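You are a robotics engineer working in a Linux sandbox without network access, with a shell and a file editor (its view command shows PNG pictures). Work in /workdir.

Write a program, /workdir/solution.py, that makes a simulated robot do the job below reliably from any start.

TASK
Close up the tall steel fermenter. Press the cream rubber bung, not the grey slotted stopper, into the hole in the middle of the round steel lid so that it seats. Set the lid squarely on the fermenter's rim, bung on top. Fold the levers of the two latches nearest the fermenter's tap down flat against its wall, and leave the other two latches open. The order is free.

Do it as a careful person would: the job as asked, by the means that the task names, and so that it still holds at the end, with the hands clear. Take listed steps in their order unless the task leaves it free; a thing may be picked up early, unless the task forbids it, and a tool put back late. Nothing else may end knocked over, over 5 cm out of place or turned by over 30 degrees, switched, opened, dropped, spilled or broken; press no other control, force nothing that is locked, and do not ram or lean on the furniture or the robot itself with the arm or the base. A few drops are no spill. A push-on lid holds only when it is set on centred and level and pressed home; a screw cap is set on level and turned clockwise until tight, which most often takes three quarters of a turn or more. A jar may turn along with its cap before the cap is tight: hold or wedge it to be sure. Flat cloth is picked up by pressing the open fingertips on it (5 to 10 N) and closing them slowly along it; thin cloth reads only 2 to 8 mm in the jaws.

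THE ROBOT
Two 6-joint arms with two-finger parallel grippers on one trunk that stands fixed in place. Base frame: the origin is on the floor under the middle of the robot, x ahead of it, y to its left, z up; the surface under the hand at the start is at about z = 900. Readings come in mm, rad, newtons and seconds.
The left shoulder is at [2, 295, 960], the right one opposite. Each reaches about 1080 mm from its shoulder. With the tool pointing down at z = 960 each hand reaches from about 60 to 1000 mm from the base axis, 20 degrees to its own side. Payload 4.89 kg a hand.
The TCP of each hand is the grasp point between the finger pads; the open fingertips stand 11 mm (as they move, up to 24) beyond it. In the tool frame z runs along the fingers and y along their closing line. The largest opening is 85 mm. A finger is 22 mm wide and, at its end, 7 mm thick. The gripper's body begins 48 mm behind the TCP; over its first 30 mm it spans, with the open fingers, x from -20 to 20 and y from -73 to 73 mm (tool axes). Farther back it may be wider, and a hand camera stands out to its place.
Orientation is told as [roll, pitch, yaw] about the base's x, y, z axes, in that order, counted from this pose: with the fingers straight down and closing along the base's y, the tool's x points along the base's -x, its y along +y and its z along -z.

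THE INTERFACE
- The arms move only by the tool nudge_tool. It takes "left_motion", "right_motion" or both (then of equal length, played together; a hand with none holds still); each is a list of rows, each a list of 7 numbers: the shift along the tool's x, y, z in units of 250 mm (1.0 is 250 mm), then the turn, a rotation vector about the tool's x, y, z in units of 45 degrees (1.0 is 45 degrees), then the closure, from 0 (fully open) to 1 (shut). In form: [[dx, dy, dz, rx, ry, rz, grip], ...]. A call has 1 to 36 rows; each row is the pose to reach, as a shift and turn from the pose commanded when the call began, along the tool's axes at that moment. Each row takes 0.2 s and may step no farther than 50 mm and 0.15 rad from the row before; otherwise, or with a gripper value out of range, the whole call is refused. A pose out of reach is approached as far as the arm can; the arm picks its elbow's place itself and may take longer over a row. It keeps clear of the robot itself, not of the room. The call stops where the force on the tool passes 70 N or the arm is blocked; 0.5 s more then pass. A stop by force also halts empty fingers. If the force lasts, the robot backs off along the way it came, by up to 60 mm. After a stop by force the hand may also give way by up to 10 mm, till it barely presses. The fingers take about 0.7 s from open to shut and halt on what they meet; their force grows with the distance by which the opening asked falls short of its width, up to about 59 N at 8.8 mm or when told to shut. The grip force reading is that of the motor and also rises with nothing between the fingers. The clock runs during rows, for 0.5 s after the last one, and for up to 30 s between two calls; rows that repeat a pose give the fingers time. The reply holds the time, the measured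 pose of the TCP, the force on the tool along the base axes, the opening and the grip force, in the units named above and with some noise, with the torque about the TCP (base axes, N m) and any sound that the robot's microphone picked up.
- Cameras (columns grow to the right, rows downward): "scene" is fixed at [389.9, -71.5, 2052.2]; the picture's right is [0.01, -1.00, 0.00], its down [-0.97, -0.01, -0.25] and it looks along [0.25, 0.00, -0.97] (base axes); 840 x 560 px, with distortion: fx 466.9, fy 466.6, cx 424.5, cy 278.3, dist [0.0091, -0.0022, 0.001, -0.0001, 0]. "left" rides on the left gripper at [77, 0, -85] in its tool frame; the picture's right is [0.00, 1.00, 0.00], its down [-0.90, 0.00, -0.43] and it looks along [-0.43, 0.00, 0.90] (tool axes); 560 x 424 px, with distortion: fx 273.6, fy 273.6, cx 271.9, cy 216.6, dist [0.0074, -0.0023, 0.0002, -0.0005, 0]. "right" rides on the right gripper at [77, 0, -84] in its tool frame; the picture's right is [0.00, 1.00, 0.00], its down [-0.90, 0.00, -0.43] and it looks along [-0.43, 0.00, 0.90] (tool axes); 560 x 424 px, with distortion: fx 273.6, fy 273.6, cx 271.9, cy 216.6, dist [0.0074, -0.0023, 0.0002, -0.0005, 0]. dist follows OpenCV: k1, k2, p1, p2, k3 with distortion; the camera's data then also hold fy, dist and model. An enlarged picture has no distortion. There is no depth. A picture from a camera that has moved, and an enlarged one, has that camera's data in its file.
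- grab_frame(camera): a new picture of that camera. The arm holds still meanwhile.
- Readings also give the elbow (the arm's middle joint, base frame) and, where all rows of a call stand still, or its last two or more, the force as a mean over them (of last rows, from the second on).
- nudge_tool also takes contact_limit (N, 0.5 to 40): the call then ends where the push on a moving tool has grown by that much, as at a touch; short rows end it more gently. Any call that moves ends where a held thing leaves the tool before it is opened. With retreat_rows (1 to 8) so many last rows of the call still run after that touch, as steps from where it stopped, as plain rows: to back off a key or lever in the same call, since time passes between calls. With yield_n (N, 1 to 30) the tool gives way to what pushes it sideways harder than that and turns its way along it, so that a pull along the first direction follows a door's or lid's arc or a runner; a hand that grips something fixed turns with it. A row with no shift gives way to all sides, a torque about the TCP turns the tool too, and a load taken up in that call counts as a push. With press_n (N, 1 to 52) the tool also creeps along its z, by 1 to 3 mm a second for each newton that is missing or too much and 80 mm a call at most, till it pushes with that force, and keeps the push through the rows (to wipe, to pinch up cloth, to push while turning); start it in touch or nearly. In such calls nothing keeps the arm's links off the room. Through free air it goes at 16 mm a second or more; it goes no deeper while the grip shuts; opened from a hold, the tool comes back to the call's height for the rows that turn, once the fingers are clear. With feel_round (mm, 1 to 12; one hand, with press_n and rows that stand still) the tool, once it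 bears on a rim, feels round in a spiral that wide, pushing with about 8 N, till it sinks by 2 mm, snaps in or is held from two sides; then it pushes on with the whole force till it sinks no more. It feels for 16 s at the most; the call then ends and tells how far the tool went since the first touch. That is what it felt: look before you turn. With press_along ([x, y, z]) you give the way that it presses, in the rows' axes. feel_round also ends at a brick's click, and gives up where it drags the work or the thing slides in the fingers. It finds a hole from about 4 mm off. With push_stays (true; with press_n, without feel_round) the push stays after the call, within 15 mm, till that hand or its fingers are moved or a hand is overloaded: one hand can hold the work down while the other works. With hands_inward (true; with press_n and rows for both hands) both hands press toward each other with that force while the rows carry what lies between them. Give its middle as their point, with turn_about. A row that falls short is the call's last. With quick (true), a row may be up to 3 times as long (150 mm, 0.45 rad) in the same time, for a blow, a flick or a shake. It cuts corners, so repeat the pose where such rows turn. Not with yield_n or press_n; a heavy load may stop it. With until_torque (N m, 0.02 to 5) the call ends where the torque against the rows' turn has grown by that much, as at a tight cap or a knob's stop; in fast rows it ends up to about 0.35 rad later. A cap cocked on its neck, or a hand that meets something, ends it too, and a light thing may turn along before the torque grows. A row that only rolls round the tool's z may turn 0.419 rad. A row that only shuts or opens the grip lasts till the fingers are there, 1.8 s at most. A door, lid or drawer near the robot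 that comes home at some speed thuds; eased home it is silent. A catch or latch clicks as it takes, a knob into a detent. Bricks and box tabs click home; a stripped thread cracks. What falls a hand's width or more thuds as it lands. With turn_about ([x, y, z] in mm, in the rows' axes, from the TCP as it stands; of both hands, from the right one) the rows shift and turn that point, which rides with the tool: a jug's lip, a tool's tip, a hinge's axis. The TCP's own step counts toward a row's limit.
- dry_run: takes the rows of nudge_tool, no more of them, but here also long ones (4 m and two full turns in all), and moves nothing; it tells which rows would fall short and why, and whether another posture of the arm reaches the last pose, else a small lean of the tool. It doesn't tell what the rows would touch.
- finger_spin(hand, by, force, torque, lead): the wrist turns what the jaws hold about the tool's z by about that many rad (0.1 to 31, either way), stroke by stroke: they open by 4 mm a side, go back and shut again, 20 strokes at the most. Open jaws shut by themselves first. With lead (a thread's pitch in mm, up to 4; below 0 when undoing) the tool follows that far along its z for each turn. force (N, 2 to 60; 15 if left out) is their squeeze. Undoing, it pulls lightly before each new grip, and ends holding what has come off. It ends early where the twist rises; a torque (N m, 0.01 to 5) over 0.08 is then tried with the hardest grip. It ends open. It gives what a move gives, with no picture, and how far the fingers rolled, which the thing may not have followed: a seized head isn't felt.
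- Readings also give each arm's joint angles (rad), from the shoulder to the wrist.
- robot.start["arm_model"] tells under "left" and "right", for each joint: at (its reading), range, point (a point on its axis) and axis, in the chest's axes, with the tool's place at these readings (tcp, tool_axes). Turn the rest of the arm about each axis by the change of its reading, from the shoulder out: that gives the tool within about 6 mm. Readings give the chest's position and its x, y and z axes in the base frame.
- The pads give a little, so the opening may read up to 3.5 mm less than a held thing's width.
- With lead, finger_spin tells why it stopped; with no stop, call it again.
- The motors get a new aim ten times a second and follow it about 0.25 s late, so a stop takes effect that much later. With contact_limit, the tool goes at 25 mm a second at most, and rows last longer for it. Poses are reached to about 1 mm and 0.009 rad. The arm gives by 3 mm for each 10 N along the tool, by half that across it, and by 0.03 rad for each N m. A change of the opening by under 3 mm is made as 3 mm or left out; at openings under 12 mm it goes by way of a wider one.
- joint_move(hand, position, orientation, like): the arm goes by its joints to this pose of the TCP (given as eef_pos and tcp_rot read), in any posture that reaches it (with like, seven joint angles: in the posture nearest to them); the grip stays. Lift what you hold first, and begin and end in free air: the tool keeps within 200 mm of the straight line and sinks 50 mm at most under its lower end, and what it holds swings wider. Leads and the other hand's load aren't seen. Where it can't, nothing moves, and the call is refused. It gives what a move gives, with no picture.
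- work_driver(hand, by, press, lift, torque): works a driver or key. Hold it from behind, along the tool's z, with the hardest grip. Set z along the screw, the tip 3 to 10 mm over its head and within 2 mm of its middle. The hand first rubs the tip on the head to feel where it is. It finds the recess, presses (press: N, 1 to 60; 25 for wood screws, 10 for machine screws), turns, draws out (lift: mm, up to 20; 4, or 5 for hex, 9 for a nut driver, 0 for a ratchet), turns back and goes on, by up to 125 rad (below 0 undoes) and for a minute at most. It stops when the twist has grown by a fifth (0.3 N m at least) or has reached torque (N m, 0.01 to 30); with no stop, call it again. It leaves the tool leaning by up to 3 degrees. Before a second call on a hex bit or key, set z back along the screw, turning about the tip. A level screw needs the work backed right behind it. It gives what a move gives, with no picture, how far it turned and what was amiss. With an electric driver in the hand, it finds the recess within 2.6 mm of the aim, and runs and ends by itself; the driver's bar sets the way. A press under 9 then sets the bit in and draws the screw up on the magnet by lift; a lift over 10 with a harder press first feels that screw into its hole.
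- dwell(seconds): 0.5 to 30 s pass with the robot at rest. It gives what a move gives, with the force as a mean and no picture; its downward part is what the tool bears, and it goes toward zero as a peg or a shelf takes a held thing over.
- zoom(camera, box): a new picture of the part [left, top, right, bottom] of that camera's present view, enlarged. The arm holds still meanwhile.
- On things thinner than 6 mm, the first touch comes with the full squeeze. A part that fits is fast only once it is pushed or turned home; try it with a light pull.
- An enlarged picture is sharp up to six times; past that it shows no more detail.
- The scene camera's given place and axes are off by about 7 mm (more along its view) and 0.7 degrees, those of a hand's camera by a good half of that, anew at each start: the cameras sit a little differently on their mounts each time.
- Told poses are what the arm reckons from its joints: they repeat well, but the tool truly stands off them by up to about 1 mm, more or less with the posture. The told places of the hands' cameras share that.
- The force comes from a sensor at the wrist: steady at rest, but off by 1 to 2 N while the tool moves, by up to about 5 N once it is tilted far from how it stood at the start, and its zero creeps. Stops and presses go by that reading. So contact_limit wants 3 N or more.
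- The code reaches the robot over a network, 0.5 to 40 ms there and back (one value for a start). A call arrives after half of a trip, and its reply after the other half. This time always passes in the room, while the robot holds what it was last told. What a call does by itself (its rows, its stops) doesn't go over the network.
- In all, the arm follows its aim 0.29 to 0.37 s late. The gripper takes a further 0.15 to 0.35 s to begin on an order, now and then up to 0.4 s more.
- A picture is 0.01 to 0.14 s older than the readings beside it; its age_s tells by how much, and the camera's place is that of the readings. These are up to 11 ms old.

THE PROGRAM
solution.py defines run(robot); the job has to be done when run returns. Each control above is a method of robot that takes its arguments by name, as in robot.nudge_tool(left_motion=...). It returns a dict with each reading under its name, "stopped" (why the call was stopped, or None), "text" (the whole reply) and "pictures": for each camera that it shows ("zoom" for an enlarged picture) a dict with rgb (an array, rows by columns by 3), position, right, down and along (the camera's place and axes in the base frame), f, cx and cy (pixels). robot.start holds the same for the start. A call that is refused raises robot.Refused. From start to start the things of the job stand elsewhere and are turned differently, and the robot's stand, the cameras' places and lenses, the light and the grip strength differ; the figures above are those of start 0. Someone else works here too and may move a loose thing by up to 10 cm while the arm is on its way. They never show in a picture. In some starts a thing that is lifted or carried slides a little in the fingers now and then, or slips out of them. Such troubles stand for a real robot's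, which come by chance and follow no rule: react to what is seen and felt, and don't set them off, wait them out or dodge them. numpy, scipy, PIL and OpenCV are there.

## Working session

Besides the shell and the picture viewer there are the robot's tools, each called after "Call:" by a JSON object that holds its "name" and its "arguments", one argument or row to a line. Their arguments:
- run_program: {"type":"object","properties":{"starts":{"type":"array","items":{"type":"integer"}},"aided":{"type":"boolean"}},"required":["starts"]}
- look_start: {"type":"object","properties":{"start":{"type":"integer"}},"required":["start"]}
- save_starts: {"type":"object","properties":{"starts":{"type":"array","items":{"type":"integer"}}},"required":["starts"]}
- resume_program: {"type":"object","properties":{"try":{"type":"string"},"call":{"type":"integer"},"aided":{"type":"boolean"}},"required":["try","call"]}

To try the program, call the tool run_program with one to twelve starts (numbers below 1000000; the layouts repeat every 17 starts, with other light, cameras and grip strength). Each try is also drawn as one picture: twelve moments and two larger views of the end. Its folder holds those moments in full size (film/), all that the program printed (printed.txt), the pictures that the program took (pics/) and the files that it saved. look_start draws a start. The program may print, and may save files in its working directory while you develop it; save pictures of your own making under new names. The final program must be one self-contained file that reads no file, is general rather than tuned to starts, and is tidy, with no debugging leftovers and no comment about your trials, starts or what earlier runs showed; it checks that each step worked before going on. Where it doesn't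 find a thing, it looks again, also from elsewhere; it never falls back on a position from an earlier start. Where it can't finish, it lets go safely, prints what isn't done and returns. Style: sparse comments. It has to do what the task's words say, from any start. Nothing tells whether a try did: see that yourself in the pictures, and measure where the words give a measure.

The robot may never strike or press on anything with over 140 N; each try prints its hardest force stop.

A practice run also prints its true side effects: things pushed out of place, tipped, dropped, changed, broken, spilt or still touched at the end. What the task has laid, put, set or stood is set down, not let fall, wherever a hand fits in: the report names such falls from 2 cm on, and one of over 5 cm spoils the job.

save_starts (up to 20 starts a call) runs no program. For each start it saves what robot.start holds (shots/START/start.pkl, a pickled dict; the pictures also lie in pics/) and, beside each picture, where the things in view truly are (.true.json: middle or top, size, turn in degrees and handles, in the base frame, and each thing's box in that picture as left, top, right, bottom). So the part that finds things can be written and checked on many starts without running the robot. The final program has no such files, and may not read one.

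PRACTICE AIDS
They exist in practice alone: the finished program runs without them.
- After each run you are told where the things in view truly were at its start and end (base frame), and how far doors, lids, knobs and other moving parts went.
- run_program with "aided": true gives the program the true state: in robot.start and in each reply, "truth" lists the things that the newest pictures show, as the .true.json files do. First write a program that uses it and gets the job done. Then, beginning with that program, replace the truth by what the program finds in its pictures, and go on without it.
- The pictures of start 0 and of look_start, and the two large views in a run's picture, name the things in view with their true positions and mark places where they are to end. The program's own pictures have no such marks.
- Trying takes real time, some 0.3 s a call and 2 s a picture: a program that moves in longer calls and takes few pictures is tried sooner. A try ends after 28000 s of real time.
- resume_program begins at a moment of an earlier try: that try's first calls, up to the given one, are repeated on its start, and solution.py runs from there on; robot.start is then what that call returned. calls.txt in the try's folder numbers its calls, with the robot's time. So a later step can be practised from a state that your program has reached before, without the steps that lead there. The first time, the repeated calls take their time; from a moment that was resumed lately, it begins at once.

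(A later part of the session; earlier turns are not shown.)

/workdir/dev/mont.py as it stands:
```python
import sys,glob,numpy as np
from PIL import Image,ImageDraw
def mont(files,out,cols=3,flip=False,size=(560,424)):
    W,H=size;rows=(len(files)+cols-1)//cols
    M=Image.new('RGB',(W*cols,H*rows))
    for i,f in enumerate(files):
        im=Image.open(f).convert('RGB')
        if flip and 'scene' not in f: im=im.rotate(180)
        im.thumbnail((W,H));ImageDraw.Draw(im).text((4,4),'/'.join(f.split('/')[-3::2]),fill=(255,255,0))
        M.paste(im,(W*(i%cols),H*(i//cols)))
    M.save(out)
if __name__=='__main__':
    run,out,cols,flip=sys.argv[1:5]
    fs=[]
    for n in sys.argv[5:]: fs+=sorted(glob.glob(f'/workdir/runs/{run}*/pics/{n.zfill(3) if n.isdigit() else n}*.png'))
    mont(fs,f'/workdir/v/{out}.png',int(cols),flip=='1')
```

Call:
{"name": "run_program", "arguments": {
  "starts": [14,15,16,17,18,19,20,21],
  "aided": true
}}

```text
start 14: the program ran to its end; ended at 71 s after 61 calls; force stops 0; side effects: bung tipped; picture: runs/014_start14/film.png
truly, at the start (base frame, mm): fermenter lid middle [455.0, -31.0, 915.0], turned -3.0 degrees; fermenter rim top [867.0, -13.0, 1217.0], turned -90.0 degrees; front right lid latch middle [779.0, -141.0, 1188.0], turned to 100.0 degrees (shut 0.0, open 100.0); front left lid latch middle [739.0, 75.0, 1188.0], turned to 100.0 degrees (shut 0.0, open 100.0); front left latch bail middle [731.0, 81.0, 1227.0], turned to -118.0 degrees (shut 0.0, open -118.0); front right latch bail middle [773.0, -149.0, 1227.0], turned to -118.0 degrees (shut 0.0, open -118.0)
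truly, at the end (base frame, mm): fermenter lid middle [455.0, -31.0, 915.0], turned -3.0 degrees; fermenter rim top [867.0, -13.0, 1217.0], turned -90.0 degrees; front right lid latch middle [779.0, -141.0, 1188.0], turned to 100.0 degrees (shut 0.0, open 100.0); front left lid latch middle [739.0, 75.0, 1188.0], turned to 100.0 degrees (shut 0.0, open 100.0); drilled bung middle [503.0, 63.0, 925.0], turned -177.0 degrees; fermenter valve lever middle [713.0, -19.0, 1019.0], turned to 0.0 degrees (shut 0.0, open 90.0); front left latch bail middle [731.0, 81.0, 1227.0], turned to -118.0 degrees (shut 0.0, open -118.0); pint glass middle [690.0, 230.0, 975.0], turned -90.0 degrees; front right latch bail middle [773.0, -149.0, 1227.0], turned to -118.0 degrees (shut 0.0, open -118.0); fermenter middle [838.0, -23.0, 1058.0], turned -71.0 degrees; airlock middle [675.0, 382.0, 915.0], turned -99.0 degrees; airlock bell middle [694.0, 379.0, 913.0], turned -99.0 degrees; airlock cap middle [729.0, 373.0, 916.0], turned -99.0 degrees; back left lid latch middle [955.0, 115.0, 1188.0], turned to 100.0 degrees (shut 0.0, open 100.0)
truly, parts that move: front right lid latch turns from 0 (shut) to 100 (open) degrees: 100 at the start, 100 to 100 on the way, 100 at the end; front left lid latch turns from 0 (shut) to 100 (open) degrees: 100 at the start, 100 to 100 on the way, 100 at the end; front left latch bail turns from 0 (shut) to -118 (open) degrees: -118 at the start, -118 to -118 on the way, -118 at the end; front right latch bail turns from 0 (shut) to -118 (open) degrees: -118 at the start, -118 to -118 on the way, -118 at the end; fermenter valve lever turns from 0 (shut) to 90 (open) degrees: 0 at the start, 0 to 0 on the way, 0 at the end; back left lid latch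 turns from 0 (shut) to 100 (open) degrees: 100 at the start, 100 to 100 on the way, 100 at the end
Not done: case ([503.0, 63.0, 925.0], 83, [900.0, 950.0])

start 15: the program ran to its end; ended at 74 s after 61 calls; force stops 0; side effects: bung tipped; picture: runs/014_start15/film.png
truly, at the start (base frame, mm): fermenter lid middle [502.0, -80.0, 915.0], turned 82.0 degrees; fermenter rim top [917.0, 37.0, 1217.0], turned -90.0 degrees; front right lid latch middle [829.0, -91.0, 1188.0], turned to 100.0 degrees (shut 0.0, open 100.0); front left lid latch middle [789.0, 125.0, 1188.0], turned to 100.0 degrees (shut 0.0, open 100.0); front left latch bail middle [781.0, 131.0, 1227.0], turned to -118.0 degrees (shut 0.0, open -118.0)
truly, at the end (base frame, mm): fermenter lid middle [502.0, -80.0, 915.0], turned 82.0 degrees; fermenter rim top [917.0, 37.0, 1217.0], turned -90.0 degrees; front right lid latch middle [829.0, -91.0, 1188.0], turned to 100.0 degrees (shut 0.0, open 100.0); front left lid latch middle [789.0, 125.0, 1188.0], turned to 100.0 degrees (shut 0.0, open 100.0); drilled bung middle [550.0, 16.0, 925.0], turned -29.0 degrees; fermenter valve lever middle [763.0, 31.0, 1019.0], turned to 0.0 degrees (shut 0.0, open 90.0); front left latch bail middle [781.0, 131.0, 1227.0], turned to -118.0 degrees (shut 0.0, open -118.0); front right latch bail middle [823.0, -99.0, 1227.0], turned to -118.0 degrees (shut 0.0, open -118.0); pint glass middle [740.0, 280.0, 975.0], turned -90.0 degrees; fermenter middle [888.0, 27.0, 1058.0], turned -71.0 degrees; return hose middle [870.0, -221.0, 905.0]; feed hose middle [883.0, -227.0, 913.0]
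truly, parts that move: front right lid latch turns from 0 (shut) to 100 (open) degrees: 100 at the start, 100 to 100 on the way, 100 at the end; front left lid latch turns from 0 (shut) to 100 (open) degrees: 100 at the start, 100 to 100 on the way, 100 at the end; front left latch bail turns from 0 (shut) to -118 (open) degrees: -118 at the start, -118 to -118 on the way, -118 at the end; front right latch bail turns from 0 (shut) to -118 (open) degrees: -118 at the start, -118 to -118 on the way, -118 at the end; fermenter valve lever turns from 0 (shut) to 90 (open) degrees: 0 at the start, 0 to 0 on the way, 0 at the end; back left lid latch turns from 0 (shut) to 100 (open) degrees: 100 at the start, 100 to 100 on the way, 100 at the end
Not done: case ([550.0, 16.0, 925.0], 84, [900.0, 950.0])

start 16: the program ran to its end; ended at 70 s after 61 calls; force stops 0; side effects: bung tipped; picture: runs/014_start16/film.png
truly, at the start (base frame, mm): fermenter lid middle [452.0, 28.0, 915.0], turned 10.0 degrees; fermenter rim top [867.0, 37.0, 1217.0], turned -90.0 degrees; front right lid latch middle [779.0, -91.0, 1188.0], turned to 100.0 degrees (shut 0.0, open 100.0); front left lid latch middle [739.0, 125.0, 1188.0], turned to 100.0 degrees (shut 0.0, open 100.0); front left latch bail middle [731.0, 131.0, 1227.0], turned to -118.0 degrees (shut 0.0, open -118.0); front right latch bail middle [773.0, -99.0, 1227.0], turned to -118.0 degrees (shut 0.0, open -118.0)
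truly, at the end (base frame, mm): fermenter lid middle [452.0, 28.0, 915.0], turned 10.0 degrees; fermenter rim top [867.0, 37.0, 1217.0], turned -90.0 degrees; front right lid latch middle [779.0, -91.0, 1188.0], turned to 100.0 degrees (shut 0.0, open 100.0); front left lid latch middle [739.0, 125.0, 1188.0], turned to 100.0 degrees (shut 0.0, open 100.0); drilled bung middle [357.0, 76.0, 925.0], turned 30.0 degrees; fermenter valve lever middle [713.0, 31.0, 1019.0], turned to 0.0 degrees (shut 0.0, open 90.0); front left latch bail middle [731.0, 131.0, 1227.0], turned to -118.0 degrees (shut 0.0, open -118.0); pint glass middle [690.0, 280.0, 975.0], turned -90.0 degrees; front right latch bail middle [773.0, -99.0, 1227.0], turned to -118.0 degrees (shut 0.0, open -118.0)
truly, parts that move: front right lid latch turns from 0 (shut) to 100 (open) degrees: 100 at the start, 100 to 100 on the way, 100 at the end; front left lid latch turns from 0 (shut) to 100 (open) degrees: 100 at the start, 100 to 100 on the way, 100 at the end; front left latch bail turns from 0 (shut) to -118 (open) degrees: -118 at the start, -118 to -118 on the way, -118 at the end; front right latch bail turns from 0 (shut) to -118 (open) degrees: -118 at the start, -118 to -118 on the way, -118 at the end; fermenter valve lever turns from 0 (shut) to 90 (open) degrees: 0 at the start, 0 to 0 on the way, 0 at the end
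Not done: case ([357.0, 76.0, 925.0], 84, [898.0, 951.0])

start 17: the program ran to its end; ended at 61 s after 58 calls; force stops 0; side effects: none; picture: runs/014_start17/film.png
truly, at the start (base frame, mm): fermenter lid middle [474.0, -51.0, 915.0], turned -90.0 degrees; fermenter rim top [867.0, -63.0, 1217.0], turned -90.0 degrees; front right lid latch middle [779.0, -191.0, 1188.0], turned to 100.0 degrees (shut 0.0, open 100.0); front left lid latch middle [739.0, 25.0, 1188.0], turned to 100.0 degrees (shut 0.0, open 100.0); front left latch bail middle [731.0, 31.0, 1227.0], turned to -118.0 degrees (shut 0.0, open -118.0); front right latch bail middle [773.0, -199.0, 1227.0], turned to -118.0 degrees (shut 0.0, open -118.0)
truly, at the end (base frame, mm): fermenter lid middle [474.0, -51.0, 915.0], turned -90.0 degrees; fermenter rim top [867.0, -63.0, 1217.0], turned -90.0 degrees; front right lid latch middle [779.0, -191.0, 1188.0], turned to 100.0 degrees (shut 0.0, open 100.0); front left lid latch middle [739.0, 25.0, 1188.0], turned to 100.0 degrees (shut 0.0, open 100.0); drilled bung middle [500.0, 130.0, 913.0], turned -90.0 degrees; pint glass middle [690.0, 180.0, 975.0], turned -90.0 degrees; front left latch bail middle [731.0, 31.0, 1227.0], turned to -118.0 degrees (shut 0.0, open -118.0); fermenter valve lever middle [713.0, -69.0, 1019.0], turned to 0.0 degrees (shut 0.0, open 90.0); airlock middle [675.0, 332.0, 915.0], turned -99.0 degrees; airlock bell middle [694.0, 329.0, 913.0], turned -99.0 degrees; airlock cap middle [729.0, 323.0, 916.0], turned -99.0 degrees; fermenter middle [838.0, -73.0, 1058.0], turned -71.0 degrees; front right latch bail middle [773.0, -199.0, 1227.0], turned to -118.0 degrees (shut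 0.0, open -118.0); back left lid latch middle [955.0, 65.0, 1188.0], turned to 100.0 degrees (shut 0.0, open 100.0)
truly, parts that move: front right lid latch turns from 0 (shut) to 100 (open) degrees: 100 at the start, 100 to 100 on the way, 100 at the end; front left lid latch turns from 0 (shut) to 100 (open) degrees: 100 at the start, 100 to 100 on the way, 100 at the end; front left latch bail turns from 0 (shut) to -118 (open) degrees: -118 at the start, -118 to -118 on the way, -118 at the end; front right latch bail turns from 0 (shut) to -118 (open) degrees: -118 at the start, -118 to -118 on the way, -118 at the end; fermenter valve lever turns from 0 (shut) to 90 (open) degrees: 0 at the start, 0 to 0 on the way, 0 at the end; back left lid latch turns from 0 (shut) to 100 (open) degrees: 100 at the start, 100 to 100 on the way, 100 at the end; back left latch bail turns from 0 (shut) to -118 (open) degrees: -118 at the start, -118 to -118 on the way, -118 at the end
  STOP 34.4 stopped in row 3 (left hand): the held thing left the tool; the commanded pose is now the measured one
Not done: case ([500.0, 130.0, 913.0], 0, [900.0, 925.0])

start 18: the program ran to its end; ended at 76 s after 64 calls; force stops 0; side effects: bung tipped; fermenter was pushed out of place; picture: runs/014_start18/film.png
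truly, at the start (base frame, mm): fermenter lid middle [421.0, -137.0, 915.0], turned 2.0 degrees; fermenter rim top [817.0, -63.0, 1217.0], turned -90.0 degrees; front right lid latch middle [729.0, -191.0, 1188.0], turned to 100.0 degrees (shut 0.0, open 100.0); front left lid latch middle [689.0, 25.0, 1188.0], turned to 100.0 degrees (shut 0.0, open 100.0); front left latch bail middle [681.0, 31.0, 1227.0], turned to -118.0 degrees (shut 0.0, open -118.0); front right latch bail middle [723.0, -199.0, 1227.0], turned to -118.0 degrees (shut 0.0, open -118.0); drilled bung middle [450.0, 130.0, 912.0], turned -90.0 degrees
truly, at the end (base frame, mm): fermenter lid middle [421.0, -137.0, 915.0], turned 2.0 degrees; fermenter rim top [855.0, -95.0, 1217.0], turned -83.0 degrees; front right lid latch middle [783.0, -232.0, 1188.0], turned to 99.5 degrees (shut 0.0, open 100.0); front left lid latch middle [733.0, -31.0, 1164.0], turned to 0.0 degrees (shut 0.0, open 100.0); fermenter valve lever middle [703.0, -119.0, 1019.0], turned to 0.0 degrees (shut 0.0, open 90.0); drilled bung middle [580.0, -102.0, 917.0], turned -173.0 degrees; front left latch bail middle [736.0, -32.0, 1217.0], turned to -0.0 degrees (shut 0.0, open -118.0); front right latch bail middle [779.0, -241.0, 1227.0], turned to -117.4 degrees (shut 0.0, open -118.0); fermenter middle [828.0, -108.0, 1058.0], turned -64.0 degrees; pint glass middle [640.0, 180.0, 975.0], turned -90.0 degrees; return hose middle [771.0, -324.0, 905.0]; feed hose middle [784.0, -329.0, 912.0]; back left lid latch middle [928.0, 43.0, 1188.0], turned to 99.5 degrees (shut 0.0, open 100.0); back left latch bail middle [932.0, 52.0, 1227.0], turned to -117.4 degrees (shut 0.0, open -118.0); temperature controller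 middle [693.0, -519.0, 926.0], turned -84.0 degrees
truly, parts that move: front right lid latch turns from 0 (shut) to 100 (open) degrees: 100 at the start, 99.5 to 100 on the way, 99.5 at the end; front left lid latch turns from 0 (shut) to 100 (open) degrees: 100 at the start, 0 to 100 on the way, 0 at the end; front left latch bail turns from 0 (shut) to -118 (open) degrees: -118 at the start, -118 to -0 on the way, -0 at the end; front right latch bail turns from 0 (shut) to -118 (open) degrees: -118 at the start, -118 to -117.4 on the way, -117.4 at the end; fermenter valve lever turns from 0 (shut) to 90 (open) degrees: 0 at the start, 0 to 0 on the way, 0 at the end; back left lid latch turns from 0 (shut) to 100 (open) degrees: 99.5 at the start, 99.5 to 99.5 on the way, 99.5 at the end; back left latch bail turns from 0 (shut) to -118 (open) degrees: -117.4 at the start, -117.4 to -117.4 on the way, -117.4 at the end; back right lid latch turns from 0 (shut) to 100 (open) degrees: 99.4 at the start, 99.4 to 99.4 on the way, 99.4 at the end
  STOP 36.0 stopped in row 3 (left hand): the held thing left the tool; the commanded pose is now the measured one
  SHORT left [ 570.3  -32.9 1026.3] [ 568.1  -30.  1011.6]
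Not done: case ([580.0, -102.0, 917.0], 84, [895.0, 938.0])

start 19: the program ran to its end; ended at 75 s after 61 calls; force stops 0; side effects: none; picture: runs/014_start19/film.png
truly, at the start (base frame, mm): fermenter lid middle [507.0, -136.0, 915.0], turned -177.0 degrees; fermenter rim top [917.0, -63.0, 1217.0], turned -90.0 degrees; front right lid latch middle [829.0, -191.0, 1188.0], turned to 100.0 degrees (shut 0.0, open 100.0); front left lid latch middle [789.0, 25.0, 1188.0], turned to 100.0 degrees (shut 0.0, open 100.0); front left latch bail middle [781.0, 31.0, 1227.0], turned to -118.0 degrees (shut 0.0, open -118.0)
truly, at the end (base frame, mm): fermenter lid middle [507.0, -136.0, 915.0], turned -177.0 degrees; fermenter rim top [917.0, -63.0, 1217.0], turned -90.0 degrees; front right lid latch middle [829.0, -191.0, 1188.0], turned to 100.0 degrees (shut 0.0, open 100.0); front left lid latch middle [789.0, 25.0, 1188.0], turned to 100.0 degrees (shut 0.0, open 100.0); drilled bung middle [497.0, -63.0, 931.0], turned 5.0 degrees; fermenter valve lever middle [763.0, -69.0, 1019.0], turned to 0.0 degrees (shut 0.0, open 90.0); front left latch bail middle [781.0, 31.0, 1227.0], turned to -118.0 degrees (shut 0.0, open -118.0); pint glass middle [740.0, 180.0, 975.0], turned -90.0 degrees; front right latch bail middle [823.0, -199.0, 1227.0], turned to -118.0 degrees (shut 0.0, open -118.0); fermenter middle [888.0, -73.0, 1058.0], turned -71.0 degrees
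truly, parts that move: front right lid latch turns from 0 (shut) to 100 (open) degrees: 100 at the start, 100 to 100 on the way, 100 at the end; front left lid latch turns from 0 (shut) to 100 (open) degrees: 100 at the start, 100 to 100 on the way, 100 at the end; front left latch bail turns from 0 (shut) to -118 (open) degrees: -118 at the start, -118 to -118 on the way, -118 at the end; fermenter valve lever turns from 0 (shut) to 90 (open) degrees: 0 at the start, 0 to 0 on the way, 0 at the end; front right latch bail turns from 0 (shut) to -118 (open) degrees: -118 at the start, -118 to -118 on the way, -118 at the end
Not done: case ([497.0, -63.0, 931.0], 24, [910.0, 951.0])

start 20: the program ran to its end; ended at 74 s after 61 calls; force stops 0; side effects: bung tipped; picture: runs/014_start20/film.png
truly, at the start (base frame, mm): fermenter lid middle [465.0, -148.0, 915.0], turned 87.0 degrees; fermenter rim top [867.0, -13.0, 1217.0], turned -90.0 degrees; front right lid latch middle [779.0, -141.0, 1188.0], turned to 100.0 degrees (shut 0.0, open 100.0); front left lid latch middle [739.0, 75.0, 1188.0], turned to 100.0 degrees (shut 0.0, open 100.0); front left latch bail middle [731.0, 81.0, 1227.0], turned to -118.0 degrees (shut 0.0, open -118.0)
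truly, at the end (base frame, mm): fermenter lid middle [465.0, -148.0, 915.0], turned 87.0 degrees; fermenter rim top [867.0, -13.0, 1217.0], turned -90.0 degrees; front right lid latch middle [779.0, -141.0, 1188.0], turned to 100.0 degrees (shut 0.0, open 100.0); front left lid latch middle [739.0, 75.0, 1188.0], turned to 100.0 degrees (shut 0.0, open 100.0); drilled bung middle [465.0, -34.0, 923.0], turned -175.0 degrees; fermenter valve lever middle [713.0, -19.0, 1019.0], turned to 0.0 degrees (shut 0.0, open 90.0); front left latch bail middle [731.0, 81.0, 1227.0], turned to -118.0 degrees (shut 0.0, open -118.0); front right latch bail middle [773.0, -149.0, 1227.0], turned to -118.0 degrees (shut 0.0, open -118.0); pint glass middle [690.0, 230.0, 975.0], turned -90.0 degrees; fermenter middle [838.0, -23.0, 1058.0], turned -71.0 degrees; return hose middle [820.0, -271.0, 905.0]; feed hose middle [834.0, -277.0, 913.0]
truly, parts that move: front right lid latch turns from 0 (shut) to 100 (open) degrees: 100 at the start, 100 to 100 on the way, 100 at the end; front left lid latch turns from 0 (shut) to 100 (open) degrees: 100 at the start, 100 to 100 on the way, 100 at the end; front left latch bail turns from 0 (shut) to -118 (open) degrees: -118 at the start, -118 to -118 on the way, -118 at the end; front right latch bail turns from 0 (shut) to -118 (open) degrees: -118 at the start, -118 to -118 on the way, -118 at the end; fermenter valve lever turns from 0 (shut) to 90 (open) degrees: 0 at the start, 0 to 0 on the way, 0 at the end; controller down key slides from 0 (shut) to 1 (open) mm: -0 at the start, -0 to -0 on the way, -0 at the end; controller set key slides from 0 (shut) to 1 (open) mm: -0 at the start, -0 to -0 on the way, -0 at the end;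 controller up key slides from 0 (shut) to 1 (open) mm: -0 at the start, -0 to -0 on the way, -0 at the end
Not done: case ([465.0, -34.0, 923.0], 173, [908.0, 938.0])

start 21: the program ran to its end; ended at 69 s after 61 calls; force stops 0; side effects: bung tipped; picture: runs/014_start21/film.png
truly, at the start (base frame, mm): fermenter lid middle [439.0, 16.0, 915.0], turned -93.0 degrees; fermenter rim top [867.0, 37.0, 1217.0], turned -90.0 degrees; front right lid latch middle [779.0, -91.0, 1188.0], turned to 100.0 degrees (shut 0.0, open 100.0); front left lid latch middle [739.0, 125.0, 1188.0], turned to 100.0 degrees (shut 0.0, open 100.0); front left latch bail middle [731.0, 131.0, 1227.0], turned to -118.0 degrees (shut 0.0, open -118.0); front right latch bail middle [773.0, -99.0, 1227.0], turned to -118.0 degrees (shut 0.0, open -118.0)
truly, at the end (base frame, mm): fermenter lid middle [439.0, 16.0, 915.0], turned -93.0 degrees; fermenter rim top [867.0, 37.0, 1217.0], turned -90.0 degrees; front right lid latch middle [779.0, -91.0, 1188.0], turned to 100.0 degrees (shut 0.0, open 100.0); front left lid latch middle [739.0, 125.0, 1188.0], turned to 100.0 degrees (shut 0.0, open 100.0); fermenter valve lever middle [713.0, 31.0, 1019.0], turned to 0.0 degrees (shut 0.0, open 90.0); drilled bung middle [543.0, 41.0, 925.0], turned -83.0 degrees; front left latch bail middle [731.0, 131.0, 1227.0], turned to -118.0 degrees (shut 0.0, open -118.0); front right latch bail middle [773.0, -99.0, 1227.0], turned to -118.0 degrees (shut 0.0, open -118.0); pint glass middle [690.0, 280.0, 975.0], turned -90.0 degrees; fermenter middle [838.0, 27.0, 1058.0], turned -71.0 degrees; return hose middle [820.0, -221.0, 905.0]; feed hose middle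 [833.0, -227.0, 913.0]; back left lid latch middle [955.0, 165.0, 1188.0], turned to 100.0 degrees (shut 0.0, open 100.0); back left latch bail middle [961.0, 173.0, 1227.0], turned to -118.0 degrees (shut 0.0, open -118.0); back right lid latch middle [995.0, -52.0, 1188.0], turned to 100.0 degrees (shut 0.0, open 100.0); airlock middle [675.0, 432.0, 915.0], turned -99.0 degrees
truly, parts that move: front right lid latch turns from 0 (shut) to 100 (open) degrees: 100 at the start, 100 to 100 on the way, 100 at the end; front left lid latch turns from 0 (shut) to 100 (open) degrees: 100 at the start, 100 to 100 on the way, 100 at the end; front left latch bail turns from 0 (shut) to -118 (open) degrees: -118 at the start, -118 to -118 on the way, -118 at the end; front right latch bail turns from 0 (shut) to -118 (open) degrees: -118 at the start, -118 to -118 on the way, -118 at the end; fermenter valve lever turns from 0 (shut) to 90 (open) degrees: 0 at the start, 0 to 0 on the way, 0 at the end; back left lid latch turns from 0 (shut) to 100 (open) degrees: 100 at the start, 100 to 100 on the way, 100 at the end; back left latch bail turns from 0 (shut) to -118 (open) degrees: -118 at the start, -118 to -118 on the way, -118 at the end; back right lid latch turns from 0 (shut) to 100 (open) degrees: 100 at the start, 100 to 100 on the way, 100 at the end
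Not done: case ([543.0, 41.0, 925.0], 84, [899.0, 951.0])
```

```bash
cd /workdir; for s in 17 18; do echo == $s; grep -v -E '^     (hole|cream|rim|bung) ' runs/014_start$s/log.txt | cut -c1-200 | tail -n +4 | head -16; done; ls runs/014_start14/pics | grep png | tail -18 | tr '\n' ' '; cat runs/014_start14/case.json
```

```text
== 17
  MOUNT left 6 [-0.3  1.4 -1. ] [-0.1  0.2 -0.3] mark [473.2 -51.6 929. ] res 0.75
  STOP 34.4 stopped in row 3 (left hand): the held thing left the tool; the commanded pose is now the measured one
  bung gripped t=34.4 left [498.3 129.2 936.9] [0.2 0.3 0.1] F [-0.4  0.4  0.1] T [-3. -5.  0.] w 32.9 g 0.1
      TRUE 46.8 drilled bung [500.0, 130.0, 913.0] 0 [900.0, 925.0]
Not done: case ([500.0, 130.0, 913.0], 0, [900.0, 925.0])
== 18
  MOUNT left 6 [  5.9   0.6 -10.6] [0.  0.  0.2] mark [ 420.  -136.2  929.1] res 1.47
  STOP 36.0 stopped in row 3 (left hand): the held thing left the tool; the commanded pose is now the measured one
  bung gripped t=36.0 left [448.9 130.1 937.1] [ 0.   0.2 -0.1] F [-0.5  1.   2.7] T [-9.  2.  1.] w 34.5 g 7.0
  bung lifted t=37.7 left [448.5 130.3 976.2] [-0.1  0.1 -0.1] F [-0.2  0.  -0.5] T [ 0. -2. -1.] w 34.5 g 9.0
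   41.3 heard: click
  SHORT left [ 570.3  -32.9 1026.3] [ 568.1  -30.  1011.6]
  bung carried t=50.0 left [ 568.3  -29.9 1011.5] [-0.1  0.1  0. ] F [0.3 0.5 0.2] T [-6.  4.  1.] w 60.0 g 0.0
      TRUE 56.9 fermenter rim [855.0, -95.0, 1217.0] None None
      TRUE 60.0 drilled bung [580.0, -102.0, 917.0] 84 [895.0, 938.0]
Not done: case ([580.0, -102.0, 917.0], 84, [895.0, 938.0])
030_zoom.png 032_left.png 033_zoom.png 048_scene.png 049_zoom.png 051_left.png 053_left.png 056_left.png 057_zoom.png 059_left.png 060_zoom.png 063_left.png 064_zoom.png 066_left.png 067_zoom.png 068_left.png 069_right.png 070_scene.png {"mount": [2.9809473478477098, 3.17091433219424, 8.49757316756292, -0.003024170643280303, -0.0030220754108852823, -0.0003829626037558435], "truth": [[503.0, 63.0, 925.0], 83, [900.0, 950.0]], "guess": [475.5, 71.9, 1026.0], "table": 899.7279611376107}
```

```bash
cd /workdir/dev; python3 - <<'EOF'
from mont import *
fs=[]
for s in (14,16,18,19,20):
    f=sorted(glob.glob(f'/workdir/runs/014_start{s}/pics/*.png'))
    z=[x for x in f if 'zoom' in x][-5:]
    fs+=z
mont(fs,'/workdir/v/a.png',5,False,(360,272))
EOF
```

```text
(no output)
```

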